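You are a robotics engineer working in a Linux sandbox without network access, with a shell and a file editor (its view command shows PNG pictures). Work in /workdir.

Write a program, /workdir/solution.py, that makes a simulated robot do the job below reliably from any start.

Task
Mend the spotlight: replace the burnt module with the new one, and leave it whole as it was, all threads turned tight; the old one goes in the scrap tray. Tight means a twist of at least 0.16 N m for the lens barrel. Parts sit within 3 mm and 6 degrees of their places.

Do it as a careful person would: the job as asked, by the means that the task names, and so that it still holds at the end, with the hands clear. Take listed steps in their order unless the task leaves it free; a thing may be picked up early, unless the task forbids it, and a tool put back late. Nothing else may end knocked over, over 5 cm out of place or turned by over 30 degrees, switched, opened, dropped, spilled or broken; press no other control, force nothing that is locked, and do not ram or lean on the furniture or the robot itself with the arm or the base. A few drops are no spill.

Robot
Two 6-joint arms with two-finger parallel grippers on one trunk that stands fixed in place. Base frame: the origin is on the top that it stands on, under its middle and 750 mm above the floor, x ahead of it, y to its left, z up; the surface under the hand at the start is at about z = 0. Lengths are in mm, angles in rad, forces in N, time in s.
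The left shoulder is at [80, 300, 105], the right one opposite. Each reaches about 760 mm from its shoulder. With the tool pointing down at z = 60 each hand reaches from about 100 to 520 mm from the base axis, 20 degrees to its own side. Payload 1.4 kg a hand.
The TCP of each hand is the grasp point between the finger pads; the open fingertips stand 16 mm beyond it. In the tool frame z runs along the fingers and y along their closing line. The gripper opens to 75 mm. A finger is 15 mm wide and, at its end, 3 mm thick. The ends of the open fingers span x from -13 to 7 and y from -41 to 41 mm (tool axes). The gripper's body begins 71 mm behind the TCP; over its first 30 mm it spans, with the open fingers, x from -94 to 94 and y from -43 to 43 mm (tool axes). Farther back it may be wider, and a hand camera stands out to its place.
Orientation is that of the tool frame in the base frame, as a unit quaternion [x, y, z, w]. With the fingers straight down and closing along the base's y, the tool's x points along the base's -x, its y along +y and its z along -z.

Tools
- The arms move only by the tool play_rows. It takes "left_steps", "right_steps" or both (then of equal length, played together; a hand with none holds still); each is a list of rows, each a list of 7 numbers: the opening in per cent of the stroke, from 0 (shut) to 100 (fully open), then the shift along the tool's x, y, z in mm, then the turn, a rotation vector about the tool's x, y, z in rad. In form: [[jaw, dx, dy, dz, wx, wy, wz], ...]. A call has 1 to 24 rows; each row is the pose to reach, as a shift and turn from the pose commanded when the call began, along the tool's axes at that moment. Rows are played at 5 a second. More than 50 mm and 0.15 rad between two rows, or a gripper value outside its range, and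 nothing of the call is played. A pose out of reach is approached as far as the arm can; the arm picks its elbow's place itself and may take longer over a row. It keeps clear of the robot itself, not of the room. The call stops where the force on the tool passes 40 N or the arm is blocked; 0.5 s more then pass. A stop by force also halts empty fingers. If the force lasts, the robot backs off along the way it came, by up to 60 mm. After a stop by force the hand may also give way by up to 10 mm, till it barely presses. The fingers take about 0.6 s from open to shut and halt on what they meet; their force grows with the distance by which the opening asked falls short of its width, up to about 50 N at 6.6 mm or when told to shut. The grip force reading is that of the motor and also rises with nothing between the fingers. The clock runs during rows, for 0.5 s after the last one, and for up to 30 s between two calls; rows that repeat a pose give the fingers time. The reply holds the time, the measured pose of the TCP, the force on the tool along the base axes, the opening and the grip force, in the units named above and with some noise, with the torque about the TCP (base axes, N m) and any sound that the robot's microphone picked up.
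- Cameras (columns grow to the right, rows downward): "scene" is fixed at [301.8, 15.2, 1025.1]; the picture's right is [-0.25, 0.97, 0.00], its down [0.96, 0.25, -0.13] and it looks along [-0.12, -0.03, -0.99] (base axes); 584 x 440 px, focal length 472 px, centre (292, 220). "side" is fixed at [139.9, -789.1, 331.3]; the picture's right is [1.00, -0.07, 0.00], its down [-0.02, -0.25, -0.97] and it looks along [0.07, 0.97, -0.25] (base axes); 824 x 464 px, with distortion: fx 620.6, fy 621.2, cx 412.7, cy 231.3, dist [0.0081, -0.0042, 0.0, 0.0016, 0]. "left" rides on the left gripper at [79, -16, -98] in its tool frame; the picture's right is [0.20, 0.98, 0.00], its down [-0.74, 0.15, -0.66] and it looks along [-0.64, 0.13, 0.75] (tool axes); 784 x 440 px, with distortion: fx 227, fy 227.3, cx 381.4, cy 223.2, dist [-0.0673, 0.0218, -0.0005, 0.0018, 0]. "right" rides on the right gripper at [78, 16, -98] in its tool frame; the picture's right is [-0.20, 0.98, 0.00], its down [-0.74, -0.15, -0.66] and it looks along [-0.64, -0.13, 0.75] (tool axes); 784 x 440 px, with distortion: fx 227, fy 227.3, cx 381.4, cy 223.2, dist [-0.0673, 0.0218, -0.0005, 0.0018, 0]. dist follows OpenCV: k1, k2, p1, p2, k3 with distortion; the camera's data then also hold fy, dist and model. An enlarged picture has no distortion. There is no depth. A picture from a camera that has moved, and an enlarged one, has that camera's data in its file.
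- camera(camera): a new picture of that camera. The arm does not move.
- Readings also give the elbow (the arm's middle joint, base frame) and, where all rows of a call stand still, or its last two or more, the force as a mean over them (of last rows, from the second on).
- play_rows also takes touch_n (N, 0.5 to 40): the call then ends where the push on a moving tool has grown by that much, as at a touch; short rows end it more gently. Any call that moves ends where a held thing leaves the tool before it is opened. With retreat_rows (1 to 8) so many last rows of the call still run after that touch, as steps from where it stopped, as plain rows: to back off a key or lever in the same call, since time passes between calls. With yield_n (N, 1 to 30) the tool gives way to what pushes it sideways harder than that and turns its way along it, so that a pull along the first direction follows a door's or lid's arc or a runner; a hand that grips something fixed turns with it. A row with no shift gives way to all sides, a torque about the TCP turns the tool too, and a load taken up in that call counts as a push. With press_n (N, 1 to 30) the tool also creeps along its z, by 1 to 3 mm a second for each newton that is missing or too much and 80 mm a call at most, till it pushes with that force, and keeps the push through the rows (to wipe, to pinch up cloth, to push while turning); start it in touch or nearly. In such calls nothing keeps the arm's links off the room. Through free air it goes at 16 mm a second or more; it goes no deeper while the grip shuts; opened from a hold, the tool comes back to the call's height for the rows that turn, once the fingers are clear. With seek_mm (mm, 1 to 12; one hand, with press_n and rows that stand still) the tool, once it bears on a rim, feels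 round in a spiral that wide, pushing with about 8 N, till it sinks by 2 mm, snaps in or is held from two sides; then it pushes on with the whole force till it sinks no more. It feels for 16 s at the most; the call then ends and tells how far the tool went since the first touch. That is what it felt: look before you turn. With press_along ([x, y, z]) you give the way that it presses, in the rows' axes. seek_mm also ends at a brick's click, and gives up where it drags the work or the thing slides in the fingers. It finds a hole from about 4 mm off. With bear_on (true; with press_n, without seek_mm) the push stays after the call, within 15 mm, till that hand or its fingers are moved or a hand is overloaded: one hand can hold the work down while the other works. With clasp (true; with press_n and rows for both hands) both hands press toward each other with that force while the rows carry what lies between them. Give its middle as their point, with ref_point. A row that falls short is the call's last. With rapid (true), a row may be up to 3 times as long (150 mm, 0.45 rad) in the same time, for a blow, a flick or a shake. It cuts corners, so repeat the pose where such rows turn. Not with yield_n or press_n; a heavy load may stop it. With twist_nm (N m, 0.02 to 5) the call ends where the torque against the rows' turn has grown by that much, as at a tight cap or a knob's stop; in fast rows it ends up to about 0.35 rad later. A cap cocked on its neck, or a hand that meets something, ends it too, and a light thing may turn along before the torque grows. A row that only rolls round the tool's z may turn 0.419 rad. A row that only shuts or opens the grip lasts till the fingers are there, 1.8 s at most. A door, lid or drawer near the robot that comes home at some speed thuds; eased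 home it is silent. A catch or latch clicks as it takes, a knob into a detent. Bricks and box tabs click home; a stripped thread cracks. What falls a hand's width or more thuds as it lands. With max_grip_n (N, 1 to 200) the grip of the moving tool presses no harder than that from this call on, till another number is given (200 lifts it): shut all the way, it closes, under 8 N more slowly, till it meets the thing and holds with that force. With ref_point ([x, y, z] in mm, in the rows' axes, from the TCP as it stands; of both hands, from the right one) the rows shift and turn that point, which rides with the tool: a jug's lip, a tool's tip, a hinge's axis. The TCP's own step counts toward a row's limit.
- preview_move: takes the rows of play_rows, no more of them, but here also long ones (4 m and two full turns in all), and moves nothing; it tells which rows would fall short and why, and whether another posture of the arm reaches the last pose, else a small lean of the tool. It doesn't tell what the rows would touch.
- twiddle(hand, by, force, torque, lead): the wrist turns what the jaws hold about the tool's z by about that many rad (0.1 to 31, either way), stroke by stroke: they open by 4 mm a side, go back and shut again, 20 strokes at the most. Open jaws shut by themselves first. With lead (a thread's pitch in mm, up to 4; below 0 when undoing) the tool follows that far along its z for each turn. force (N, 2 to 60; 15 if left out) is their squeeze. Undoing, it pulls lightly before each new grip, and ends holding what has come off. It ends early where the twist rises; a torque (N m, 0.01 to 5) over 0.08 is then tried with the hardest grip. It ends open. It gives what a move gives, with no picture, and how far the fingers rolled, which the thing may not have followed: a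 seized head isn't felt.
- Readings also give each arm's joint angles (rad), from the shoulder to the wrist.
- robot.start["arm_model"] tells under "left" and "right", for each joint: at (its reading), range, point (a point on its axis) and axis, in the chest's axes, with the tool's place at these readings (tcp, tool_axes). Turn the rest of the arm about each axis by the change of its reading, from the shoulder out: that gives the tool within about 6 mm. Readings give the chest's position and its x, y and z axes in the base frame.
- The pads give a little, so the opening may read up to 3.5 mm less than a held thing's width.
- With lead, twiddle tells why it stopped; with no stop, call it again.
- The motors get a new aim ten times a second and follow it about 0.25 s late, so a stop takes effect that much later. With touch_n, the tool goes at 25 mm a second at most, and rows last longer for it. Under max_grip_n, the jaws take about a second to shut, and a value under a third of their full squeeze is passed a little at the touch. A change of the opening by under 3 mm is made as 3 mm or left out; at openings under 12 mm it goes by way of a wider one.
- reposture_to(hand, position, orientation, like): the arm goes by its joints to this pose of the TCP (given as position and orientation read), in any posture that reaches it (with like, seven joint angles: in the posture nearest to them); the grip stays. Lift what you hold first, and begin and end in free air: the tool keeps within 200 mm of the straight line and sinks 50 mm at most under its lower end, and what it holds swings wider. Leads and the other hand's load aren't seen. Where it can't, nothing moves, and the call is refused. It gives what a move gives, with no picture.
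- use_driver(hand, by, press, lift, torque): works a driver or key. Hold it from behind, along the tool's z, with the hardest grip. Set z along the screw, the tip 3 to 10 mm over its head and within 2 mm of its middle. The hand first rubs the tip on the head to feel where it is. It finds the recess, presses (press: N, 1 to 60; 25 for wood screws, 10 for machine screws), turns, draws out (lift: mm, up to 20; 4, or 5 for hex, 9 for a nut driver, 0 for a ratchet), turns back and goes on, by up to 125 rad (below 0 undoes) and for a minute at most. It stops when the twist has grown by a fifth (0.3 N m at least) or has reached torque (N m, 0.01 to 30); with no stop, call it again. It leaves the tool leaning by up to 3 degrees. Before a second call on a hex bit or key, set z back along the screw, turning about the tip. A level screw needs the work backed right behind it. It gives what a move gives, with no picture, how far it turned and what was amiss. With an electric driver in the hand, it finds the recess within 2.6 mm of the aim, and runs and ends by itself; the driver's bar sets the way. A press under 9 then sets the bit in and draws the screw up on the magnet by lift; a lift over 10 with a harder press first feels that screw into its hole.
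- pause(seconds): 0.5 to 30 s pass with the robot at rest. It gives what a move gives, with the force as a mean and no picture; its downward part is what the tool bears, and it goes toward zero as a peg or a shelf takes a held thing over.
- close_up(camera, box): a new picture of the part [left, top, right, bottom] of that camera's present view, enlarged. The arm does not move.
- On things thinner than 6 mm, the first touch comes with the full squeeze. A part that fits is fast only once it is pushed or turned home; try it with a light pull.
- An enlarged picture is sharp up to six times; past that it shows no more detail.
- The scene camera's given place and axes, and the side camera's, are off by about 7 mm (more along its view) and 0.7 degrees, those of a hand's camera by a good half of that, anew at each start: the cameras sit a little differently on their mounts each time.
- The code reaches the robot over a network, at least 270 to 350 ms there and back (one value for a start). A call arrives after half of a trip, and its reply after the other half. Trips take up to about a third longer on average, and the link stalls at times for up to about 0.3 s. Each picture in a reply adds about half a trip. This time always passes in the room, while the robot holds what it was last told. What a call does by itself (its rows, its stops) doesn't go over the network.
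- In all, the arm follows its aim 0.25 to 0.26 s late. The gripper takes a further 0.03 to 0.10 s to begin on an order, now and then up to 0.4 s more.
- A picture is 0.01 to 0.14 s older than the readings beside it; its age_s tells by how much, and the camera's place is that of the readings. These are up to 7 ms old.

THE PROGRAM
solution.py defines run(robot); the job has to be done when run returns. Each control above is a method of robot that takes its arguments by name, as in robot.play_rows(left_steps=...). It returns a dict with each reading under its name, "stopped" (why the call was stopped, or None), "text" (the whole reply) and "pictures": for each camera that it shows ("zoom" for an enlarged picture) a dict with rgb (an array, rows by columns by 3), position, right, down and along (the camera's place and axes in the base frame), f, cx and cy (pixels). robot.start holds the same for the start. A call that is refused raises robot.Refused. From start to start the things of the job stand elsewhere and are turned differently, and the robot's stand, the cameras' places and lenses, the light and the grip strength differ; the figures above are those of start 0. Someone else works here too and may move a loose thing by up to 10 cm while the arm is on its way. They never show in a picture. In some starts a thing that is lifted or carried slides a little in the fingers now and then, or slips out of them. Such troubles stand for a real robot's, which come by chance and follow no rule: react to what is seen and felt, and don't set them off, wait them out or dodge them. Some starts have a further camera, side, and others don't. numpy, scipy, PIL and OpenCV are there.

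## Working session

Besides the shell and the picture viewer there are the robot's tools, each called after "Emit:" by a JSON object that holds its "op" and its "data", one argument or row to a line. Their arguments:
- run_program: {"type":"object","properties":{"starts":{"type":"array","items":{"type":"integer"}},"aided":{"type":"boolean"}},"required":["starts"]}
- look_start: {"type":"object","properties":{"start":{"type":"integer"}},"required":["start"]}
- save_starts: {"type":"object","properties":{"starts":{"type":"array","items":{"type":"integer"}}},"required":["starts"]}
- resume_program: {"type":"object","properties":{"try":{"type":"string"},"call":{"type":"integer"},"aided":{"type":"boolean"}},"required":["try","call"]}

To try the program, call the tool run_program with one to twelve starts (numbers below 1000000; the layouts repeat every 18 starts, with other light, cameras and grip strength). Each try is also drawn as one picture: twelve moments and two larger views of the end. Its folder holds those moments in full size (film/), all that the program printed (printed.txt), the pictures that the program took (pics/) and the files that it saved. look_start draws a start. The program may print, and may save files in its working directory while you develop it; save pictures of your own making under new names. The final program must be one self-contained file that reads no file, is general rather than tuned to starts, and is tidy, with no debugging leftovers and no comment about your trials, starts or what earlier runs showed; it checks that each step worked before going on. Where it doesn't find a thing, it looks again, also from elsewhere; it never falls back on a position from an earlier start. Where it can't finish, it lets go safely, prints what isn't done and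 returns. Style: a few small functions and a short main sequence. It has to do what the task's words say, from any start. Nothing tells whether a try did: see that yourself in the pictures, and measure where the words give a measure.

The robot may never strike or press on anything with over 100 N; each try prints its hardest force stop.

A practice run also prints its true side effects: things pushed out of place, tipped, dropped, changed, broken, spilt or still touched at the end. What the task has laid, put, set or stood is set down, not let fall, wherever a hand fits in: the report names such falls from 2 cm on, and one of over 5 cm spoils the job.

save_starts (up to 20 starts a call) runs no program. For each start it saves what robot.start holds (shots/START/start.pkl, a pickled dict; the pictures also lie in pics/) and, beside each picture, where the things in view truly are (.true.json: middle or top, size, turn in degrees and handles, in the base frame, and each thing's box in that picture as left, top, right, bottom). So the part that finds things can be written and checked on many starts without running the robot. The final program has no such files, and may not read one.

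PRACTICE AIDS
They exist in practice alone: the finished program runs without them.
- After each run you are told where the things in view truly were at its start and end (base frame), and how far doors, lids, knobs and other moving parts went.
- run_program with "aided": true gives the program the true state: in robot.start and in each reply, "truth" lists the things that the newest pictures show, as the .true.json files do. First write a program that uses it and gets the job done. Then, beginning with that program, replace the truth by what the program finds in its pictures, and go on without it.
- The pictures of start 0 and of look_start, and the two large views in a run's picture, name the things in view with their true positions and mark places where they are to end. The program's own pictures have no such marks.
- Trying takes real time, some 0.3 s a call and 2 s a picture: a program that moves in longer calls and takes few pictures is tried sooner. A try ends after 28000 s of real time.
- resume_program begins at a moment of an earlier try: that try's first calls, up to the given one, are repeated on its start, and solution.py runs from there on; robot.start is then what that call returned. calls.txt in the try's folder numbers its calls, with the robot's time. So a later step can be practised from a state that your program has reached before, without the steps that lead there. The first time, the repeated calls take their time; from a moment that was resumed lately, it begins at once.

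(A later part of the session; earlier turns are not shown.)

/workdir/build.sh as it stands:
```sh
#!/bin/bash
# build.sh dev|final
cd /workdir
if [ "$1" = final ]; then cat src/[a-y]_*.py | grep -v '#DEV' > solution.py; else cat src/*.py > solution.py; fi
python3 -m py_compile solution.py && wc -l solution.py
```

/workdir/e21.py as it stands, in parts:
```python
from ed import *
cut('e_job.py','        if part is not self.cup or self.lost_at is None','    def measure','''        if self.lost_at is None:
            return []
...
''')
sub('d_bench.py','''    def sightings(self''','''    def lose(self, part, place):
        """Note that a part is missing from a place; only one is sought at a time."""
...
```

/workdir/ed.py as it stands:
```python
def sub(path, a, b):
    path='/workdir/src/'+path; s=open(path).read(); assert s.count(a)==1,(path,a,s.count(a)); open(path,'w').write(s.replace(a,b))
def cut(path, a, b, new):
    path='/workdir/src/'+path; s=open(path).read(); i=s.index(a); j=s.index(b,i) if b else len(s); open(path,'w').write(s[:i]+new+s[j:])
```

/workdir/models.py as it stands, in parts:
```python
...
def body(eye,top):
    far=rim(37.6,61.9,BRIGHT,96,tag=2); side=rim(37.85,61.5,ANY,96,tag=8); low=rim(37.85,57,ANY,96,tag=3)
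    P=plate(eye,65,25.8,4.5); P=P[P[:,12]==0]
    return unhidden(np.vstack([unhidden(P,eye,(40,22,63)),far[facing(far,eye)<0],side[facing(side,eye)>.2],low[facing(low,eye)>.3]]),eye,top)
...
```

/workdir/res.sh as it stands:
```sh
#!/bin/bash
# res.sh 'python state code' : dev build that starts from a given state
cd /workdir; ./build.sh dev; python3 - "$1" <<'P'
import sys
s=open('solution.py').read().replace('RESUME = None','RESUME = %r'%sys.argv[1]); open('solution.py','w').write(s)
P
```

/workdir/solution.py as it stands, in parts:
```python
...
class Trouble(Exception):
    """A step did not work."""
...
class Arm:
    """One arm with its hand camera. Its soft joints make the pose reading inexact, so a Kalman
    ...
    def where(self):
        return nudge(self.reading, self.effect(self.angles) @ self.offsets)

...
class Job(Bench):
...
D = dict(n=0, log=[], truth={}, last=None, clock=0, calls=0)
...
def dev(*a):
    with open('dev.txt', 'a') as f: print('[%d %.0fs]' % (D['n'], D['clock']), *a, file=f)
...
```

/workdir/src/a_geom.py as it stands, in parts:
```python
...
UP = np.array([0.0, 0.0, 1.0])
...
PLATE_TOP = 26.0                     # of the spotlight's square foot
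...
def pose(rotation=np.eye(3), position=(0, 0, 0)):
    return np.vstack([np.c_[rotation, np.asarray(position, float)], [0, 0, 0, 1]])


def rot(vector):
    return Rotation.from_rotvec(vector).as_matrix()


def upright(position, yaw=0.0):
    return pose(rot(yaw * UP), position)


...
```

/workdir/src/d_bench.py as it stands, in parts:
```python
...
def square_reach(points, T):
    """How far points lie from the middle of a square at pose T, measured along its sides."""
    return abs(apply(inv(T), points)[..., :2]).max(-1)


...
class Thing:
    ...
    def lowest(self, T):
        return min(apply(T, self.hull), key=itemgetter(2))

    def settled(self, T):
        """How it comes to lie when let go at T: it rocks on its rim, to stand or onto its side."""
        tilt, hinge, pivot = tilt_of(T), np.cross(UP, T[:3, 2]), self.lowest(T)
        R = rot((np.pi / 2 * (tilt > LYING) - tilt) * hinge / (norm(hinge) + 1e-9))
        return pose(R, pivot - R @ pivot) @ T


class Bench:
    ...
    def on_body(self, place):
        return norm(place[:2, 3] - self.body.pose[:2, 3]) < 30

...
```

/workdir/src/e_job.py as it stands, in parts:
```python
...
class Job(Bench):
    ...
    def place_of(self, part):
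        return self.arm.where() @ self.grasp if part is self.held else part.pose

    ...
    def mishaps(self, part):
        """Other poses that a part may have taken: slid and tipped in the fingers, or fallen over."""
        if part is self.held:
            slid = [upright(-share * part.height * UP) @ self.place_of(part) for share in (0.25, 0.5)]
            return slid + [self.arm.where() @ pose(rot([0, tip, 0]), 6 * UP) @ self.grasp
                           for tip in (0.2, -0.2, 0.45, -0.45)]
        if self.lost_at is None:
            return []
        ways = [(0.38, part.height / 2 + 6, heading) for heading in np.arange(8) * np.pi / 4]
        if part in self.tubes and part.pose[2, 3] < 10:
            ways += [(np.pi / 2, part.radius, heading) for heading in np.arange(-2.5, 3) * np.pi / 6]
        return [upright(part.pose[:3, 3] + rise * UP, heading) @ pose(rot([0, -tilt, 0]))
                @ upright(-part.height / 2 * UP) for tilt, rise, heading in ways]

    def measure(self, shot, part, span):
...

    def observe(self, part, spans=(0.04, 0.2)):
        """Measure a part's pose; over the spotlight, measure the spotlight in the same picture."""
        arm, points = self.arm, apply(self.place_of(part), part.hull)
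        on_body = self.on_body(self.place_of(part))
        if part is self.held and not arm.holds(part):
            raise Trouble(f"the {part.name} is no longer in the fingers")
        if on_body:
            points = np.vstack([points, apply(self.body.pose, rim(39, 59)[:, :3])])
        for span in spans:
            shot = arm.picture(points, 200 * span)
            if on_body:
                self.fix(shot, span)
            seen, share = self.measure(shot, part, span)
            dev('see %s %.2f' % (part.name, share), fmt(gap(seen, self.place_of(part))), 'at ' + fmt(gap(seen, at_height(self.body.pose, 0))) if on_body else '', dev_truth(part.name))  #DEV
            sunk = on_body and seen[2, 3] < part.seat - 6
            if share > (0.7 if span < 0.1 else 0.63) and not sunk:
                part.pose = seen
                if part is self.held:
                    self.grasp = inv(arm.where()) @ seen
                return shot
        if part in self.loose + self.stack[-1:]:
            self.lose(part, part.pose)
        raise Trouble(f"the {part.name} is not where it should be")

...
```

```bash
cd /workdir && cp -r src old/src_046 && cat > /tmp/p.py <<'E'
from ed import *
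sub('e_job.py','''        ways = [(0.38, part.height / 2 + 6, heading) for heading in np.arange(8) * np.pi / 4]
        if part in self.tubes and part.pose[2, 3] < 10:
            ways += [(np.pi / 2, part.radius, heading) for heading in np.arange(-2.5, 3) * np.pi / 6]
        return [upright(part.pose[:3, 3] + rise * UP, heading) @ pose(rot([0, -tilt, 0]))
                @ upright(-part.height / 2 * UP) for tilt, rise, heading in ways]
''','''        tilts = [(0.38, 8)] if self.on_body(part.pose) else [(0.38, 8), (0.75, 12), (np.pi / 2, 12), (1.15, 14)]
        return [part.leaning(part.pose[:3, 3], tilt, heading)
                for tilt, count in tilts for heading in np.linspace(0, 2 * np.pi, count, endpoint=False)]
''')
sub('d_bench.py','''    def settled(self, T):''','''    def leaning(self, point, tilt, heading):
        """The pose in which it rests at the level of a point, with its middle over it."""
        rise = self.height / 2 * np.cos(tilt) + self.radius * np.sin(tilt)
        return (upright(point + rise * UP, heading) @ pose(rot([0, -tilt, 0]))
                @ upright(-self.height / 2 * UP))

    def settled(self, T):''')
sub('e_job.py','''            sunk = on_body and seen[2, 3] < part.seat - 6
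            if share > (0.7 if span < 0.1 else 0.63) and not sunk:
''','''            if share > (0.7 if span < 0.1 else 0.63) and self.possible(part, seen):
''')
sub('e_job.py','''    def observe(self, part, spans''','''    def possible(self, part, T):
        """No part sinks into the spotlight, and none floats unless it is held."""
        if self.on_body(T):
            return T[2, 3] > part.seat - 6
        ground = PLATE_TOP * (square_reach(T[:3, 3], self.body.pose) < 80)
        return part is self.held or -18 < part.lowest(T)[2] < ground + 18

    def observe(self, part, spans''')
E
python3 /tmp/p.py 2>&1 || PYTHONPATH=/workdir python3 /tmp/p.py; ./build.sh dev; grep -n "" runs/046_start193/calls.txt | sed -n 100,125p | cut -c1-150; cat exp_tail.py
```

```text
1396 solution.py
100:100 221.9 s play_rows
101:101 222.2 s close_up
102:102 224.6 s play_rows
103:103 230.3 s play_rows
104:104 231.3 s play_rows
105:105 231.7 s close_up
106:106 232.4 s close_up
107:107 238.7 s play_rows
108:108 242.0 s play_rows
109:109 242.3 s close_up
110:110 265.8 s play_rows
111:111 266.9 s play_rows
112:112 267.2 s close_up
113:113 272.8 s play_rows
114:114 273.1 s close_up
115:115 278.4 s play_rows
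116:116 283.0 s play_rows
117:117 283.4 s close_up
118:118 288.7 s play_rows
119:119 290.7 s pause
120:120 292.1 s play_rows
121:121 292.4 s close_up
122:122 295.1 s play_rows
123:123 300.8 s play_rows
124:124 301.8 s play_rows
125:125 302.2 s close_up

_take_off = Job.take_off
def _spoil(self, part):
    was = part in self.stack
    _take_off(self, part)
    if part is self.barrel and was and not part.fallen:
        part.fallen = True
        dev('SPOIL')
        place = part.pose
        self.take(part, leans=[FAR_FORWARD])
        self.grasp = part.end_for_end(self.grasp)
        self.set_down(upright(place[:3, 3] * [1, 1, 0]))
        self.lose(part, part.pose)
        raise Trouble('SPOILED')
Job.take_off = _spoil
```

```bash
cd /workdir && cat > /tmp/p.py <<'E'
from ed import *
sub('e_job.py','''        tilts = [(0.38, 8)] if self.on_body(part.pose) else [(0.38, 8), (0.75, 12), (np.pi / 2, 12), (1.15, 14)]
        return [part.leaning(part.pose[:3, 3], tilt, heading)
                for tilt, count in tilts for heading in np.linspace(0, 2 * np.pi, count, endpoint=False)]
''','''        ways = [(0.38, k * np.pi / 4) for k in range(8)]
        if part.pose[2, 3] < 10:
            ways += [(tilt, k * np.pi / 6) for tilt in (0.75, 1.15) for k in range(12)]
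        if part.pose[2, 3] < 10 and part in self.tubes:
            ways[8:8] = [(np.pi / 2, k * np.pi / 6) for k in np.arange(-2.5, 3)]
        return [part.leaning(part.pose[:3, 3], *way) for way in ways]
''')
sub('e_job.py','''        if self.on_body(T):
            return T[2, 3] > part.seat - 6
''','''        if self.on_body(self.place_of(part)):
            return T[2, 3] > part.seat - 6
''')
E
PYTHONPATH=/workdir python3 /tmp/p.py; grep -n "" runs/046_start193/calls.txt | sed -n 94,100p | cut -c1-150
./res.sh 'j.skip=2; j.stack=[j.burnt,j.cup]; j.loose=[j.new,j.barrel]; j.was_bare=np.zeros((320,480),bool); j.lose(j.cup, upright([309,-285,110]))'; grep -n "_skip" -A3 solution.py | head
```

```text
94:94 209.3 s play_rows
95:95 211.2 s play_rows
96:96 211.5 s close_up
97:97 214.7 s play_rows
98:98 216.5 s pause
99:99 218.0 s play_rows
100:100 221.9 s play_rows
1399 solution.py
1396:    def _skip(self, step, part):
1397-        self.skip = getattr(self, 'skip', 0) - 1
1398-        return self.skip >= 0 or _attempt(self, step, part)
1399:    Job.attempt = _skip
```

```bash
cd /workdir && ./res.sh 'j.skip=1; j.stack=[j.burnt,j.cup]; j.loose=[j.new,j.barrel]; j.was_bare=distance_to(upright([306,-260,0]))<100; j.lose(j.cup, upright([309,-285,110]))'
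```

```text
1399 solution.py
```

Emit:
{"op": "resume_program", "data": {
  "try": "046_start193",
  "call": 100,
  "aided": true
}}

```text
start 193: the program ran to its end; ended at 793 s after 281 calls; force stops 0; side effects: none; picture: runs/047_start193/film.png
truly, at the start (base frame, mm): spotlight body middle [303.0, -106.0, 41.0], turned -71.0 degrees; new module middle [451.0, -112.0, 9.0], turned -143.0 degrees; reflector cup middle [303.0, -106.0, 96.0], turned -71.0 degrees; lens barrel middle [303.0, -106.0, 91.0], turned -71.0 degrees; burnt module middle [303.0, -106.0, 83.0], turned -71.0 degrees; scrap top [305.0, 90.0, 4.0], turned -87.0 degrees; scrap tray middle [305.0, 90.0, 14.0], turned -87.0 degrees; leaflet middle [640.0, -152.0, 133.0], turned -94.0 degrees; blue tote middle [675.0, -600.0, 50.0], turned -91.0 degrees
truly, at the end (base frame, mm): spotlight body middle [303.0, -106.0, 41.0], turned -71.0 degrees; new module middle [303.0, -106.0, 83.0], turned 109.0 degrees; reflector cup middle [303.0, -106.0, 96.0], turned -158.0 degrees; lens barrel middle [303.0, -106.0, 91.0], turned -111.0 degrees; burnt module middle [311.0, 82.0, 13.0], turned -51.0 degrees; scrap top [305.0, 90.0, 4.0], turned -87.0 degrees; scrap tray middle [305.0, 90.0, 14.0], turned -87.0 degrees
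Setback: the part slipped from the right hand
```

```bash
cd /workdir && cat > exp_drop.py <<'E'

_carry, _play = Job.carry, Arm.play
def _armed(self, place, z, keyed=False):
    if 'rng' not in D: D['rng'], D['dropped'] = np.random.default_rng(int(abs(sum(self.robot.start['right_position']) * 1000 + self.body.pose[0, 3]))), []
    key = self.held.name, self.on_body(place)
    D['drop'] = not self.setbacks and key not in D['dropped'] and D['rng'].random() < 0.6
    if D['drop']: D['dropped'].append(key); dev('WILL DROP', key)
    try: return _carry(self, place, z, keyed)
    finally: D['drop'] = False
def _dropping(self, commands, **options):
    if D.get('drop') and len(commands) > 6:
        D['drop'] = False
        k = D['rng'].integers(2, len(commands) - 2)
        _play(self, commands[:k])
        self.jaw = min(100, (self.opening + 12) / 0.75)
        try: _play(self, commands[k:k + 2])
        except Trouble: pass
        dev('DROPPED at', self.where()[:3, 3])
        raise Trouble('DROPPED')
    return _play(self, commands, **options)
Job.carry, Arm.play = _armed, _dropping
E
./build.sh dev; cat exp_drop.py >> solution.py; python3 -m py_compile solution.py
```

```text
1399 solution.py
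```

Emit:
{"op": "run_program", "data": {
  "starts": [100,101,102,103,104,105,106,107,108,109,110,111],
  "aided": true
}}

```text
start 100: the program ran to its end; ended at 1306 s after 430 calls; force stops 0; side effects: none; picture: runs/048_start100/film.png
truly, at the start (base frame, mm): spotlight body middle [339.0, -89.0, 41.0], turned -59.0 degrees; new module middle [405.0, -239.0, 9.0], turned -118.0 degrees; reflector cup middle [339.0, -89.0, 96.0], turned -59.0 degrees; lens barrel middle [339.0, -89.0, 91.0], turned -59.0 degrees; burnt module middle [339.0, -89.0, 83.0], turned -59.0 degrees; scrap top [305.0, 190.0, 4.0], turned -87.0 degrees; scrap tray middle [305.0, 190.0, 14.0], turned -87.0 degrees; leaflet middle [594.0, -67.0, 133.0], turned -99.0 degrees; blue tote middle [675.0, -500.0, 50.0], turned -91.0 degrees
truly, at the end (base frame, mm): spotlight body middle [339.0, -89.0, 41.0], turned -59.0 degrees; new module middle [374.0, -139.0, 35.0], turned 165.0 degrees; reflector cup middle [317.0, -303.0, 11.0], turned -101.0 degrees; lens barrel middle [185.0, -37.0, 29.0], turned -118.0 degrees; burnt module middle [310.0, 187.0, 13.0], turned -23.0 degrees; scrap top [305.0, 190.0, 4.0], turned -87.0 degrees; scrap tray middle [305.0, 190.0, 14.0], turned -87.0 degrees; blue tote middle [675.0, -500.0, 50.0], turned -91.0 degrees
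Setback: DROPPED
Setback: DROPPED
Setback: the burnt module is not where it should be
Setback: DROPPED
Setback: the new module is not where it should be
Setback: the new module is not to be found
Setback: the new module is not to be found
Setback: the new module is not to be found
Setback: the new module is not to be found
Setback: the new module is not to be found
Setback: the new module is not to be found
Not done: put_on new module, put_on reflector cup, screw_on lens barrel, scrap burnt module

start 101: the program ran to its end; ended at 975 s after 322 calls; force stops 0; side effects: none; picture: runs/048_start101/film.png
truly, at the start (base frame, mm): spotlight body middle [214.0, 9.0, 41.0], turned -105.0 degrees; new module middle [383.0, -103.0, 9.0], turned -104.0 degrees; reflector cup middle [214.0, 9.0, 96.0], turned -105.0 degrees; lens barrel middle [214.0, 9.0, 91.0], turned -105.0 degrees; burnt module middle [214.0, 9.0, 83.0], turned -105.0 degrees; scrap top [305.0, 190.0, 4.0], turned -87.0 degrees; scrap tray middle [305.0, 190.0, 14.0], turned -87.0 degrees; leaflet middle [602.0, 56.0, 133.0], turned -99.0 degrees; blue tote middle [675.0, -500.0, 50.0], turned -91.0 degrees
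truly, at the end (base frame, mm): spotlight body middle [214.0, 9.0, 41.0], turned -105.0 degrees; new module middle [214.0, 10.0, 83.0], turned -104.0 degrees; reflector cup middle [70.0, 102.0, 11.0], turned -47.0 degrees; lens barrel middle [262.0, 452.0, 27.0], turned -45.0 degrees; burnt module middle [305.0, 192.0, 13.0], turned -66.0 degrees; scrap top [305.0, 190.0, 4.0], turned -87.0 degrees; scrap tray middle [305.0, 190.0, 14.0], turned -87.0 degrees; blue tote middle [675.0, -500.0, 50.0], turned -91.0 degrees
Setback: DROPPED
Setback: no hand can get at the lens barrel
Setback: the reflector cup is not where it should be
Setback: DROPPED
Setback: no hand can get at the reflector cup
Setback: the lens barrel is not where it should be
Setback: the lens barrel is not to be found
Setback: the lens barrel is not where it should be
Setback: the left arm did not get where it was sent
Setback: the left arm did not get where it was sent
Setback: the left arm did not get where it was sent
Not done: put_on reflector cup, screw_on lens barrel, scrap burnt module

start 102: the program ran to its end; ended at 1187 s after 535 calls; force stops 0; side effects: none; picture: runs/048_start102/film.png
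truly, at the start (base frame, mm): spotlight body middle [294.0, 62.0, 41.0], turned -14.0 degrees; new module middle [216.0, -159.0, 9.0], turned 75.0 degrees; reflector cup middle [294.0, 62.0, 96.0], turned -14.0 degrees; lens barrel middle [294.0, 62.0, 91.0], turned -14.0 degrees; burnt module middle [294.0, 62.0, 83.0], turned -14.0 degrees; scrap top [255.0, 290.0, 4.0], turned -87.0 degrees; scrap tray middle [255.0, 290.0, 14.0], turned -87.0 degrees; blue tote middle [625.0, -400.0, 50.0], turned -91.0 degrees; leaflet middle [626.0, -7.0, 133.0], turned -83.0 degrees
truly, at the end (base frame, mm): spotlight body middle [294.0, 62.0, 41.0], turned -14.0 degrees; new module middle [295.0, 61.0, 83.0], turned 166.0 degrees; reflector cup middle [295.0, 61.0, 96.0], turned -16.0 degrees; lens barrel middle [294.0, 62.0, 91.0], turned -60.0 degrees; burnt module middle [256.0, 292.0, 13.0], turned 83.0 degrees; scrap top [255.0, 290.0, 4.0], turned -87.0 degrees; scrap tray middle [255.0, 290.0, 14.0], turned -87.0 degrees; blue tote middle [625.0, -400.0, 50.0], turned -91.0 degrees
Setback: DROPPED
Setback: the reflector cup is not where it should be
Setback: the new module is not where it should be
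Setback: the right arm did not get where it was sent
Setback: the right arm did not get where it was sent
Setback: the right arm did not get where it was sent
Setback: the right arm did not get where it was sent
Setback: the right arm did not get where it was sent
Setback: the right arm did not get where it was sent
Setback: the right arm did not get where it was sent

start 103: the program ran to its end; ended at 1973 s after 462 calls; force stops 0; side effects: none; picture: runs/048_start103/film.png
truly, at the start (base frame, mm): spotlight body middle [303.0, -106.0, 41.0], turned -71.0 degrees; new module middle [451.0, -112.0, 9.0], turned -143.0 degrees; reflector cup middle [303.0, -106.0, 96.0], turned -71.0 degrees; lens barrel middle [303.0, -106.0, 91.0], turned -71.0 degrees; burnt module middle [303.0, -106.0, 83.0], turned -71.0 degrees; scrap top [305.0, 90.0, 4.0], turned -87.0 degrees; scrap tray middle [305.0, 90.0, 14.0], turned -87.0 degrees; leaflet middle [640.0, -152.0, 133.0], turned -94.0 degrees; blue tote middle [675.0, -600.0, 50.0], turned -91.0 degrees
truly, at the end (base frame, mm): spotlight body middle [303.0, -106.0, 41.0], turned -71.0 degrees; new module middle [436.0, -129.0, 9.0], turned -48.0 degrees; reflector cup middle [191.0, -15.0, 11.0], turned -44.0 degrees; lens barrel middle [341.0, -251.0, 29.0], turned -138.0 degrees; burnt module middle [305.0, 97.0, 13.0], turned -44.0 degrees; scrap top [305.0, 90.0, 4.0], turned -87.0 degrees; scrap tray middle [305.0, 90.0, 14.0], turned -87.0 degrees
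Setback: DROPPED
Setback: DROPPED
Setback: DROPPED
Setback: the new module is not to be found
Setback: the new module is not to be found
Setback: the new module is not to be found
Setback: the new module is not to be found
Setback: the new module is not to be found
Setback: the new module is not to be found
Setback: the new module is not to be found
Not done: put_on new module, put_on reflector cup, screw_on lens barrel, scrap burnt module

start 104: the program ran to its end; ended at 1146 s after 542 calls; force stops 0; side effects: none; picture: runs/048_start104/film.png
truly, at the start (base frame, mm): spotlight body middle [209.0, 45.0, 41.0], turned -85.0 degrees; new module middle [230.0, -195.0, 9.0], turned 159.0 degrees; reflector cup middle [209.0, 45.0, 96.0], turned -85.0 degrees; lens barrel middle [209.0, 45.0, 91.0], turned -85.0 degrees; burnt module middle [209.0, 45.0, 83.0], turned -85.0 degrees; scrap top [305.0, 290.0, 4.0], turned -87.0 degrees; scrap tray middle [305.0, 290.0, 14.0], turned -87.0 degrees; blue tote middle [675.0, -400.0, 50.0], turned -91.0 degrees; leaflet middle [641.0, 98.0, 133.0], turned -101.0 degrees
truly, at the end (base frame, mm): spotlight body middle [209.0, 45.0, 41.0], turned -85.0 degrees; new module middle [208.0, 45.0, 83.0], turned -84.0 degrees; reflector cup middle [208.0, 46.0, 96.0], turned -25.0 degrees; lens barrel middle [209.0, 45.0, 91.0], turned -124.0 degrees; burnt module middle [307.0, 290.0, 13.0], turned -82.0 degrees; scrap top [305.0, 290.0, 4.0], turned -87.0 degrees; scrap tray middle [305.0, 290.0, 14.0], turned -87.0 degrees; blue tote middle [675.0, -400.0, 50.0], turned -91.0 degrees
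Setback: DROPPED
Setback: DROPPED
Setback: DROPPED
Setback: the right hand cannot bring the lens barrel to its place

start 105: the program ran to its end; ended at 1130 s after 554 calls; force stops 0; side effects: none; picture: runs/048_start105/film.png
truly, at the start (base frame, mm): spotlight body middle [384.0, -144.0, 41.0], turned -164.0 degrees; new module middle [241.0, -182.0, 9.0], turned 99.0 degrees; reflector cup middle [384.0, -144.0, 96.0], turned -164.0 degrees; lens barrel middle [384.0, -144.0, 91.0], turned -164.0 degrees; burnt module middle [384.0, -144.0, 83.0], turned -164.0 degrees; scrap top [305.0, 140.0, 4.0], turned -87.0 degrees; scrap tray middle [305.0, 140.0, 14.0], turned -87.0 degrees; leaflet middle [651.0, -120.0, 133.0], turned -79.0 degrees; blue tote middle [675.0, -550.0, 50.0], turned -91.0 degrees
truly, at the end (base frame, mm): spotlight body middle [384.0, -144.0, 41.0], turned -164.0 degrees; new module middle [384.0, -144.0, 83.0], turned 16.0 degrees; reflector cup middle [384.0, -144.0, 96.0], turned -80.0 degrees; lens barrel middle [384.0, -144.0, 91.0], turned -160.0 degrees; burnt module middle [320.0, 149.0, 13.0], turned -131.0 degrees; scrap top [305.0, 140.0, 4.0], turned -87.0 degrees; scrap tray middle [305.0, 140.0, 14.0], turned -87.0 degrees; blue tote middle [675.0, -550.0, 50.0], turned -91.0 degrees
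Setback: DROPPED
Setback: DROPPED
Setback: DROPPED
Setback: DROPPED

start 106: the program ran to its end; ended at 659 s after 239 calls; force stops 0; side effects: none; picture: runs/048_start106/film.png
truly, at the start (base frame, mm): spotlight body middle [359.0, 42.0, 41.0], turned -136.0 degrees; new module middle [250.0, -205.0, 9.0], turned -159.0 degrees; reflector cup middle [359.0, 42.0, 96.0], turned -136.0 degrees; lens barrel middle [359.0, 42.0, 91.0], turned -136.0 degrees; burnt module middle [359.0, 42.0, 83.0], turned -136.0 degrees; scrap top [305.0, 290.0, 4.0], turned -87.0 degrees; scrap tray middle [305.0, 290.0, 14.0], turned -87.0 degrees; blue tote middle [675.0, -400.0, 50.0], turned -91.0 degrees; leaflet middle [669.0, 31.0, 133.0], turned -100.0 degrees
truly, at the end (base frame, mm): spotlight body middle [358.0, 44.0, 41.0], turned -132.0 degrees; new module middle [250.0, -205.0, 9.0], turned -159.0 degrees; reflector cup middle [274.0, 84.0, 11.0], turned -15.0 degrees; lens barrel middle [251.0, 482.0, 29.0], turned 117.0 degrees; burnt module middle [223.0, 43.0, 9.0], turned -165.0 degrees; scrap top [305.0, 290.0, 4.0], turned -87.0 degrees; scrap tray middle [305.0, 290.0, 14.0], turned -87.0 degrees; blue tote middle [675.0, -400.0, 50.0], turned -91.0 degrees
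Setback: DROPPED
Setback: the part slipped from the left hand
Setback: the lens barrel is not where it should be
Setback: the lens barrel is not to be found
Setback: the lens barrel is not where it should be
Setback: the left hand cannot bring the lens barrel to its place
Setback: the left hand cannot bring the lens barrel to its place
Setback: the left hand cannot bring the lens barrel to its place
Not done: take_off lens barrel, take_off reflector cup, scrap burnt module, put_on new module, put_on reflector cup, screw_on lens barrel, scrap burnt module

start 107: the program ran to its end; ended at 1037 s after 481 calls; force stops 0; side effects: ps burnt was dropped, not set down; picture: runs/048_start107/film.png
truly, at the start (base frame, mm): spotlight body middle [286.0, 85.0, 41.0], turned -40.0 degrees; new module middle [441.0, -25.0, 9.0], turned -92.0 degrees; reflector cup middle [286.0, 85.0, 96.0], turned -40.0 degrees; lens barrel middle [286.0, 85.0, 91.0], turned -40.0 degrees; burnt module middle [286.0, 85.0, 83.0], turned -40.0 degrees; scrap top [305.0, 290.0, 4.0], turned -87.0 degrees; scrap tray middle [305.0, 290.0, 14.0], turned -87.0 degrees; blue tote middle [675.0, -400.0, 50.0], turned -91.0 degrees; leaflet middle [667.0, 32.0, 133.0], turned -90.0 degrees
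truly, at the end (base frame, mm): spotlight body middle [286.0, 85.0, 41.0], turned -40.0 degrees; new module middle [286.0, 85.0, 83.0], turned -41.0 degrees; reflector cup middle [286.0, 86.0, 96.0], turned 1.0 degrees; lens barrel middle [286.0, 85.0, 91.0], turned 172.0 degrees; burnt module middle [301.0, 267.0, 13.0], turned 24.0 degrees; scrap top [305.0, 290.0, 4.0], turned -87.0 degrees; scrap tray middle [305.0, 290.0, 14.0], turned -87.0 degrees; blue tote middle [675.0, -400.0, 50.0], turned -91.0 degrees
Setback: DROPPED
Setback: DROPPED
Setback: DROPPED
Setback: DROPPED
Setback: DROPPED
Setback: the lens barrel is not where it should be

start 108: the program ran to its end; ended at 885 s after 358 calls; force stops 0; side effects: none; picture: runs/048_start108/film.png
truly, at the start (base frame, mm): spotlight body middle [235.0, 17.0, 41.0], turned -67.0 degrees; new module middle [192.0, -181.0, 9.0], turned -35.0 degrees; reflector cup middle [235.0, 17.0, 96.0], turned -67.0 degrees; lens barrel middle [235.0, 17.0, 91.0], turned -67.0 degrees; burnt module middle [235.0, 17.0, 83.0], turned -67.0 degrees; scrap top [255.0, 290.0, 4.0], turned -87.0 degrees; scrap tray middle [255.0, 290.0, 14.0], turned -87.0 degrees; blue tote middle [625.0, -400.0, 50.0], turned -91.0 degrees; leaflet middle [570.0, 91.0, 133.0], turned -76.0 degrees
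truly, at the end (base frame, mm): spotlight body middle [235.0, 17.0, 41.0], turned -67.0 degrees; new module middle [235.0, 17.0, 83.0], turned -67.0 degrees; reflector cup middle [290.0, 484.0, 11.0], turned -64.0 degrees; lens barrel middle [392.0, -12.0, 29.0], turned 84.0 degrees; burnt module middle [258.0, 288.0, 13.0], turned -34.0 degrees; scrap top [255.0, 290.0, 4.0], turned -87.0 degrees; scrap tray middle [255.0, 290.0, 14.0], turned -87.0 degrees; blue tote middle [625.0, -400.0, 50.0], turned -91.0 degrees
Setback: DROPPED
Setback: the left arm did not get where it was sent
Setback: DROPPED
Setback: DROPPED
Setback: DROPPED
Setback: DROPPED
Setback: the left hand cannot bring the reflector cup to its place
Setback: the left hand cannot bring the reflector cup to its place
Setback: the left hand cannot bring the reflector cup to its place
Setback: the left hand cannot bring the reflector cup to its place
Setback: the left hand cannot bring the reflector cup to its place
Setback: the left hand cannot bring the reflector cup to its place
Setback: the left hand cannot bring the reflector cup to its place
Not done: put_on reflector cup, screw_on lens barrel, scrap burnt module

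start 109: the program ran to its end; ended at 1553 s after 491 calls; force stops 0; side effects: ps burnt was dropped, not set down; picture: runs/048_start109/film.png
truly, at the start (base frame, mm): spotlight body middle [155.0, -66.0, 41.0], turned -50.0 degrees; new module middle [218.0, -205.0, 9.0], turned -7.0 degrees; reflector cup middle [155.0, -66.0, 96.0], turned -50.0 degrees; lens barrel middle [155.0, -66.0, 91.0], turned -50.0 degrees; burnt module middle [155.0, -66.0, 83.0], turned -50.0 degrees; scrap top [205.0, 140.0, 4.0], turned -87.0 degrees; scrap tray middle [205.0, 140.0, 14.0], turned -87.0 degrees; leaflet middle [430.0, -43.0, 133.0], turned -77.0 degrees; blue tote middle [575.0, -550.0, 50.0], turned -91.0 degrees
truly, at the end (base frame, mm): spotlight body middle [155.0, -66.0, 41.0], turned -50.0 degrees; new module middle [155.0, -65.0, 83.0], turned -50.0 degrees; reflector cup middle [155.0, -65.0, 96.0], turned 42.0 degrees; lens barrel middle [280.0, -95.0, 27.0], turned 93.0 degrees; burnt module middle [195.0, 127.0, 13.0], turned -90.0 degrees; scrap top [205.0, 140.0, 4.0], turned -87.0 degrees; blue tote middle [575.0, -550.0, 50.0], turned -91.0 degrees; scrap tray middle [205.0, 140.0, 14.0], turned -87.0 degrees
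Setback: DROPPED
Setback: DROPPED
Setback: DROPPED
Setback: DROPPED
Setback: the right hand cannot bring the reflector cup to its place
Setback: the right hand cannot bring the reflector cup to its place
Setback: DROPPED
Setback: the lens barrel is not to be found
Setback: the lens barrel is not to be found
Setback: no hand can get at the lens barrel
Setback: the lens barrel is not where it should be
Setback: the lens barrel is not to be found
Setback: the lens barrel is not to be found
Setback: the lens barrel is not to be found
Not done: screw_on lens barrel, scrap burnt module

start 110: the program ran to its end; ended at 884 s after 299 calls; force stops 0; side effects: ps burnt was dropped, not set down; picture: runs/048_start110/film.png
truly, at the start (base frame, mm): spotlight body middle [363.0, -54.0, 41.0], turned -63.0 degrees; new module middle [355.0, -259.0, 9.0], turned -86.0 degrees; reflector cup middle [363.0, -54.0, 96.0], turned -63.0 degrees; lens barrel middle [363.0, -54.0, 91.0], turned -63.0 degrees; burnt module middle [363.0, -54.0, 83.0], turned -63.0 degrees; scrap top [305.0, 140.0, 4.0], turned -87.0 degrees; scrap tray middle [305.0, 140.0, 14.0], turned -87.0 degrees; leaflet middle [612.0, -120.0, 133.0], turned -93.0 degrees; blue tote middle [675.0, -550.0, 50.0], turned -91.0 degrees
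truly, at the end (base frame, mm): spotlight body middle [363.0, -54.0, 41.0], turned -63.0 degrees; new module middle [355.0, -259.0, 9.0], turned -86.0 degrees; reflector cup middle [450.0, 261.0, 11.0], turned -19.0 degrees; lens barrel middle [200.0, -99.0, 29.0], turned -90.0 degrees; burnt module middle [269.0, 28.0, 9.0], turned 62.0 degrees; scrap top [305.0, 140.0, 4.0], turned -87.0 degrees; scrap tray middle [305.0, 140.0, 14.0], turned -87.0 degrees
Setback: DROPPED
Setback: the burnt module is not where it should be
Setback: the burnt module is not where it should be
Setback: the burnt module is not where it should be
Setback: the burnt module is not where it should be
Setback: the burnt module is not where it should be
Setback: the burnt module is not where it should be
Setback: the burnt module is not where it should be
Not done: scrap burnt module, put_on new module, put_on reflector cup, screw_on lens barrel, scrap burnt module

start 111: the program ran to its end; ended at 1216 s after 546 calls; force stops 0; side effects: none; picture: runs/048_start111/film.png
truly, at the start (base frame, mm): spotlight body middle [207.0, -152.0, 41.0], turned -27.0 degrees; new module middle [221.0, 116.0, 9.0], turned -40.0 degrees; reflector cup middle [206.0, -152.0, 96.0], turned -27.0 degrees; lens barrel middle [207.0, -152.0, 91.0], turned -27.0 degrees; burnt module middle [207.0, -152.0, 83.0], turned -27.0 degrees; scrap top [205.0, 240.0, 4.0], turned -87.0 degrees; scrap tray middle [205.0, 240.0, 14.0], turned -87.0 degrees; blue tote middle [575.0, -450.0, 50.0], turned -91.0 degrees; leaflet middle [569.0, -62.0, 133.0], turned -93.0 degrees
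truly, at the end (base frame, mm): spotlight body middle [207.0, -152.0, 41.0], turned -27.0 degrees; new module middle [207.0, -152.0, 83.0], turned -27.0 degrees; reflector cup middle [207.0, -152.0, 96.0], turned -6.0 degrees; lens barrel middle [207.0, -152.0, 91.0], turned -174.0 degrees; burnt module middle [207.0, 220.0, 13.0], turned 75.0 degrees; scrap top [205.0, 240.0, 4.0], turned -87.0 degrees; scrap tray middle [205.0, 240.0, 14.0], turned -87.0 degrees; blue tote middle [575.0, -450.0, 50.0], turned -91.0 degrees
Setback: DROPPED
Setback: the lens barrel is not where it should be
Setback: DROPPED
Setback: DROPPED
Setback: DROPPED
Setback: DROPPED
Setback: the lens barrel is not where it should be
```

```bash
cd /workdir; for s in 100 103 110; do echo == $s; grep -E "DROPPED at|TROUBLE|see |newcomer|find (new|burnt)" runs/048_start$s/dev.txt | awk '/DROPPED at/{n=0; buf=""} {buf=buf"\n"$0} END{print buf}' | head -24 | cut -c1-170; done
```

```text
== 100

[72 606s] DROPPED at [ 360.86 -137.32  121.22]
[72 606s] TROUBLE DROPPED
[72 616s] find burnt module 1.7252405 [312. 180.   0.] [69.76 52.87 36.88] next 0.44930398
[72 616s] find new module 0.92073095 [ 372. -148.    0.] [175.35 168.57 134.77] next 0.3660596
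[74 624s] see new module 0.49 [-10.1  -5.4  -0.4] [ -0.1   0.  -17.7] at [-10.1  -5.4  73.6] [ -0.1   0.  -17.7] TRUE [374.0, -139.0] yaw 165.0 tilt 0 z 26.0
[74 624s] newcomer 4.3938 [ 378. -162.    0.]
[75 640s] see new module 0.43 [ 16.3 -10.   37.8] [11.  12.9 63.4]  TRUE [374.0, -139.0] yaw 165.0 tilt 0 z 26.0
[76 655s] see new module 0.11 [-11.2 -24.    7.6] [-17.   22.3  76.1]  TRUE [374.0, -139.0] yaw 165.0 tilt 0 z 26.0
[77 669s] see new module 0.98 [-32.6 -32.7  -0.4] [ 0.4 -0.2 44.3]  TRUE [374.0, -139.0] yaw 165.0 tilt 0 z 26.0
[78 684s] see new module 0.48 [-3.7  0.9  0.2] [-0.5  0.5 82. ]  TRUE [374.0, -139.0] yaw 165.0 tilt 0 z 26.0
[78 684s] TROUBLE the new module is not where it should be
[78 697s] find burnt module 1.7247719 [312. 180.   0.] [69.98 53.07 37.12] next 0.46629405
[78 697s] find new module 0.91207117 [ 372. -148.    0.] [175.75 168.67 134.96] next 0.3785474
[80 706s] see new module 0.44 [-11.3  -6.6   1.8] [ -1.1  -1.5 -20.7] at [-11.3  -6.6  75.8] [ -1.1  -1.5 -20.7] TRUE [374.0, -139.0] yaw 165.0 tilt 0 z 26.0
[80 706s] newcomer 4.3938 [ 378. -162.    0.]
[81 721s] see new module 0.45 [ 20.6 -12.3  34.7] [ 9.3 14.5 55.5]  TRUE [374.0, -139.0] yaw 165.0 tilt 0 z 26.0
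[82 738s] see new module 0.09 [ -3.8 -29.9  -9.1] [-16.   32.5 117. ]  TRUE [374.0, -139.0] yaw 165.0 tilt 0 z 26.0
[83 753s] see new module 0.22 [-19.1 -24.8 -25. ] [   8.5  -31.5 -153.4]  TRUE [374.0, -139.0] yaw 165.0 tilt 0 z 26.0
[84 767s] see new module 0.31 [40.8  5.  30.7] [  49.7   23.6 -154.4]  TRUE [374.0, -139.0] yaw 165.0 tilt 0 z 26.0
[85 787s] find new module 0.7870256 [ 388. -136.    0.] [175.03 169.67 142.32] next 0.3812358
[86 798s] find new module 0.5039627 [ 178. -102.    0.] [58.96 62.11 61.57] next 0.49936056
[86 798s] TROUBLE the new module is not to be found
[86 802s] find burnt module 1.7240644 [312. 180.   0.] [69.97 53.02 37.13] next 0.46062505
== 103

[52 409s] DROPPED at [ 355.7 -169.5  114.5]
[52 409s] TROUBLE DROPPED
[52 420s] find burnt module 1.6169344 [312. 108.   0.] [73.61 54.29 38.85] next 0.72905684
[52 420s] find new module 1.631457 [ 444. -120.    0.] [200.85 199.59 191.  ] next 0.37630165
[53 428s] see new module 0.58 [ -6.7 -12.9   4.4] [ -0.2   1.2 134.6]  TRUE [436.0, -129.0] yaw -48.0 tilt 180 z 0.0
[55 463s] see new module 0.50 [-8.7 -5.  -1.1] [ -0.6   0.5 -14.1] at [-8.7 -5.  72.9] [ -0.6   0.5 -14.1] TRUE [436.0, -129.0] yaw -48.0 tilt 180 z 0.0
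[55 463s] newcomer 11.5876 [ 438. -126.    0.]
[56 477s] see new module 0.59 [5.8 5.6 6. ] [ -0.3  -0.5 -42.4]  TRUE [436.0, -129.0] yaw -48.0 tilt 180 z 0.0
[57 514s] see new module 0.41 [ 8.7  1.8 48.2] [10.7 -0.4 66.9]  TRUE [436.0, -129.0] yaw -48.0 tilt 180 z 0.0
[58 528s] see new module 0.14 [ -1.1 -35.9   3.6] [  1.3  37.3 150.5]  TRUE [436.0, -129.0] yaw -48.0 tilt 180 z 0.0
[59 542s] see new module 0.30 [37.2 12.5  1.5] [  -5.8   -2.2 -166.1]  TRUE [436.0, -129.0] yaw -48.0 tilt 180 z 0.0
[60 557s] see new module 0.46 [-18.1  11.1  50.4] [-3.4 13.5 81.9]  TRUE [436.0, -129.0] yaw -48.0 tilt 180 z 0.0
[61 575s] find new module 1.5532572 [ 438. -122.    0.] [196.03 197.65 188.75] next 0.21850817
[62 583s] see new module 0.59 [5.2 2.3 4.9] [ -0.4  -0.3 -42.7]  TRUE [436.0, -129.0] yaw -48.0 tilt 180 z 0.0
[63 630s] find new module 0.58086693 [ 432. -102.    0.] [136.25 137.28 130.28] next 0.509033
[63 630s] TROUBLE the new module is not to be found
[63 633s] find burnt module 1.6247666 [312. 108.   0.] [73.88 54.73 39.12] next 0.7348214
[63 633s] find new module 1.6360906 [ 444. -120.    0.] [200.46 198.57 189.63] next 0.3703047
[64 643s] see new module 0.59 [ -6.8 -12.5   4.4] [ -0.2   1.1 134.3]  TRUE [436.0, -129.0] yaw -48.0 tilt 180 z 0.0
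[66 678s] see new module 0.47 [-8.7 -5.  -0.9] [ -0.6   0.5 -12.8] at [-8.7 -5.  73.1] [ -0.6   0.5 -12.8] TRUE [436.0, -129.0] yaw -48.0 tilt 180 z 0.0
[66 678s] newcomer 11.5876 [ 438. -126.    0.]
[67 693s] see new module 0.60 [4.9 5.3 4.9] [ -0.5  -0.1 -42.3]  TRUE [436.0, -129.0] yaw -48.0 tilt 180 z 0.0
[68 730s] see new module 0.37 [ 3.2 -1.7 50.5] [ 7.5  5.7 51.4]  TRUE [436.0, -129.0] yaw -48.0 tilt 180 z 0.0
== 110

[40 300s] DROPPED at [283.38  97.38 116.58]
[40 300s] TROUBLE DROPPED
[40 309s] find new module 1.8755872 [ 366. -256.    0.] [175.43 170.47 142.58] next 0.748583
[40 309s] find burnt module 1.4545139 [280.  30.   0.] [81.58 65.12 45.36] next 0.04559056
[41 319s] see burnt module 0.70 [-7.   7.   3.6] [ 1.7  0.5 56.5]  TRUE [269.0, 28.0] yaw 62.0 tilt 180 z 0.0
[41 356s] find new module 1.8726767 [ 366. -256.    0.] [174.89 170.24 142.19] next 0.74683034
[41 356s] find burnt module 1.45367 [280.  30.   0.] [81.57 65.06 45.46] next 0.5488854
[42 367s] see burnt module 0.64 [-8.2  3.9  4.7] [ 1.2  1.2 60.2]  TRUE [269.0, 28.0] yaw 62.0 tilt 180 z 0.0
[43 372s] see burnt module 0.55 [ 0.3 -1.8 -0.5] [ 0.3 -0.   2.6]  TRUE [269.0, 28.0] yaw 62.0 tilt 180 z 0.0
[44 372s] see burnt module 0.60 [ 0.5 -2.  -0.6] [ 0.2 -0.1  2.8]  TRUE [269.0, 28.0] yaw 62.0 tilt 180 z 0.0
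[44 372s] TROUBLE the burnt module is not where it should be
[44 386s] find new module 1.8763769 [ 366. -256.    0.] [175.24 170.46 142.6 ] next 0.7560445
[44 386s] find burnt module 1.4581615 [280.  30.   0.] [81.8  65.12 45.57] next 0.057207968
[45 397s] see burnt module 0.70 [-6.6  7.2  3.5] [ 1.7  0.5 56.4]  TRUE [269.0, 28.0] yaw 62.0 tilt 180 z 0.0
[45 434s] find new module 1.8810287 [ 366. -256.    0.] [175.24 170.4  142.31] next 0.7504071
[45 434s] find burnt module 1.4539704 [280.  30.   0.] [81.56 65.   45.33] next 0.5520313
[46 444s] see reflector cup 0.98 [-6.5  6.9 -0.5] [1.7 0.9 0.5]  TRUE [182.0, 20.0] yaw -49.0 tilt 0 z 0.0
[47 448s] see reflector cup 0.97 [-0.7 -2.8 -0.2] [ 0.   0.1 -0.9]  TRUE [182.0, 20.0] yaw -49.0 tilt 0 z 0.0
[48 451s] see reflector cup 0.99 [-0.3 -1.2 -0.3] [ 0.1 -0.1 -0. ]  TRUE [182.0, 20.0] yaw -49.0 tilt 0 z 0.0
[49 460s] see reflector cup 1.00 [ 0.1 -0.6  0.7] [-0.8  0.6  0. ]  TRUE [182.0, 22.0] yaw -49.0 tilt 1 z 17.0
[50 466s] see reflector cup 0.98 [ 0.1 -0.  -0.1] [-0. -0. -0.]  TRUE [448.0, 261.0] yaw -20.0 tilt 3 z 57.0
[51 472s] see reflector cup 0.97 [-0.8  0.   0.3] [0.2 3.1 0. ]  TRUE [450.0, 261.0] yaw -19.0 tilt 0 z 0.0
[52 476s] see reflector cup 0.97 [-0.8  0.3  1.1] [0.8 2.  0. ]  TRUE [450.0, 261.0] yaw -19.0 tilt 0 z 0.0
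```

```bash
cd /workdir && cat slips.py | head -30; python3 slips.py | tail -70 | cut -c1-170
```

```text
import glob,re,pickle,os,sys
for d in sorted(glob.glob('runs/0[2-9]*_start*')):
    f=d+'/dev.txt'
    if not os.path.exists(f): continue
    L=open(f).read().split('\n'); step=''
    for i,l in enumerate(L):
        if 'STEP' in l: step=l.split('STEP ')[1]
        if 'TROUBLE' in l and ('slipped' in l or 'no longer' in l):
            part=' '.join(step.split()[1:])
            nxt=next((m for m in L[i:] if 'see '+part in m and 'TRUE' in m),'')
            p=re.search(r' p (\[[^\]]*\])',next(m for m in L[i::-1] if ' play ' in m)).group(1)
            print(d[5:],step,p,'->',nxt[nxt.find('TRUE'):], 'FAIL' if 'Not done' in open(d+'/printed.txt').read() else '')
025_start108 take_off lens barrel [225.2  27.2 172.1] -> TRUE [235.0, 17.0] yaw -72.0 tilt 0 z 68.0 FAIL
025_start108 take_off reflector cup [350.7 173.3 134.4] -> TRUE [301.0, 78.0] yaw -57.0 tilt 0 z 0.0 FAIL
025_start112 take_off reflector cup [ 258.1 -463.6  160.9] -> TRUE [223.0, -445.0] yaw -172.0 tilt 0 z 0.0 
025_start8 take_off reflector cup [ 360.3 -290.4   72.8] -> TRUE [350.0, -276.0] yaw -131.0 tilt 0 z 0.0 
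026_start108 put_on new module [ 221.1 -134.2  123.8] -> TRUE [226.0, -132.0] yaw -39.0 tilt 0 z 0.0 
026_start108 put_on reflector cup [378.5 298.9 132.9] -> TRUE [393.0, 345.0] yaw -14.0 tilt 0 z 0.0 
026_start119 take_off reflector cup [287.4 197.  134.7] -> TRUE [215.0, 122.0] yaw -27.0 tilt 180 z 0.0 FAIL
030_start125 take_off reflector cup [425.5 146.3  67.8] -> TRUE [437.0, 163.0] yaw -9.0 tilt 0 z 0.0 
030_start129 put_on reflector cup [ 282.2 -241.1  134.8] -> TRUE [331.0, -242.0] yaw -62.0 tilt 0 z 0.0 
031_start126 put_on new module [ 228.1 -142.5  121.4] -> TRUE [231.0, -145.0] yaw -41.0 tilt 0 z 0.0 
031_start132 take_off reflector cup [ 303.9 -243.1  135.9] -> TRUE [271.0, -180.0] yaw 106.0 tilt 151 z -3.0 FAIL
031_start133 put_on reflector cup [260.7 -42.6 130.6] -> TRUE [233.0, -16.0] yaw -37.0 tilt 0 z 0.0 
031_start3 put_on reflector cup [253.3 -15.2 127.2] -> TRUE [261.0, -9.0] yaw -38.0 tilt 0 z 0.0 
032_start119 put_on reflector cup [307.4 309.5 134.3] -> TRUE [303.0, 360.0] yaw -14.0 tilt 0 z 0.0 
034_start132 put_on new module [ 295.9 -223.2   40.5] -> TRUE [295.0, -197.0] yaw -170.0 tilt 0 z 0.0 
035_start132 put_on reflector cup [396.2 107.6 132.6] -> TRUE [406.0, 167.0] yaw 87.0 tilt 0 z 0.0 
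036_start143 take_off lens barrel [282.4  98.5 187.2] -> TRUE [286.0, 85.0] yaw -18.0 tilt 0 z 68.0 
036_start143 take_off lens barrel [327.5 107.4 118.5] -> TRUE [286.0, 88.0] yaw -34.0 tilt 0 z 68.0 
036_start143 screw_on lens barrel [183.2 -19.6 185.4] -> TRUE [188.0, -34.0] yaw -14.0 tilt 0 z 0.0 
037_start152 put_on reflector cup [296.7 -74.4 138.6] -> TRUE [288.0, -57.0] yaw -91.0 tilt 16 z 82.0 FAIL
037_start156 scrap burnt module [287.4 276.5 119.3] ->  
037_start156 put_on new module [ 216.4 -143.   117. ] -> TRUE [212.0, -147.0] yaw 75.0 tilt 0 z 0.0 
037_start160 put_on new module [ 221.1 -141.7  120.2] -> TRUE [245.0, -175.0] yaw -151.0 tilt 0 z 0.0 
039_start166 take_off reflector cup [ 300.3 -370.4  119.9] -> TRUE [282.0, -365.0] yaw -162.0 tilt 0 z 0.0 
039_start167 put_on new module [ 217.  -111.1  118.4] -> TRUE [230.0, -133.0] yaw -145.0 tilt 0 z 0.0 FAIL
039_start167 put_on reflector cup [377.5 274.9 134.2] -> TRUE [457.0, 261.0] yaw -154.0 tilt 180 z 0.0 FAIL
039_start168 take_off lens barrel [259.5 -97.4 185. ] -> TRUE [264.0, -79.0] yaw -66.0 tilt 0 z 68.0 
039_start168 take_off lens barrel [255.2 -47.  120. ] -> TRUE [259.0, -85.0] yaw -100.0 tilt 0 z 68.0 
039_start169 take_off reflector cup [ 242.1 -123.4  136.2] -> TRUE [290.0, -179.0] yaw -86.0 tilt 0 z 0.0 
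039_start173 take_off lens barrel [315.4 262.5 187. ] -> TRUE [286.0, 155.0] yaw 13.0 tilt 90 z 0.0 FAIL
046_start188 take_off reflector cup [300.5 -75.  137.8] -> TRUE [295.0, -54.0] yaw -92.0 tilt 0 z 85.0 
046_start188 put_on new module [ 280.9 -200.5  120.3] -> TRUE [276.0, -185.0] yaw 127.0 tilt 0 z 0.0 
046_start193 take_off reflector cup [ 309.6 -285.8  136.4] -> TRUE [308.0, -195.0] yaw -90.0 tilt 45 z -4.0 FAIL
047_start193 put_on reflector cup [224.1 -52.4 134.6] -> TRUE [168.0, -3.0] yaw -124.0 tilt 0 z 0.0 
048_start106 take_off lens barrel [374.3  50.8 116.4] -> TRUE [214.0, -104.0] yaw 56.0 tilt 90 z -5.0 FAIL
```

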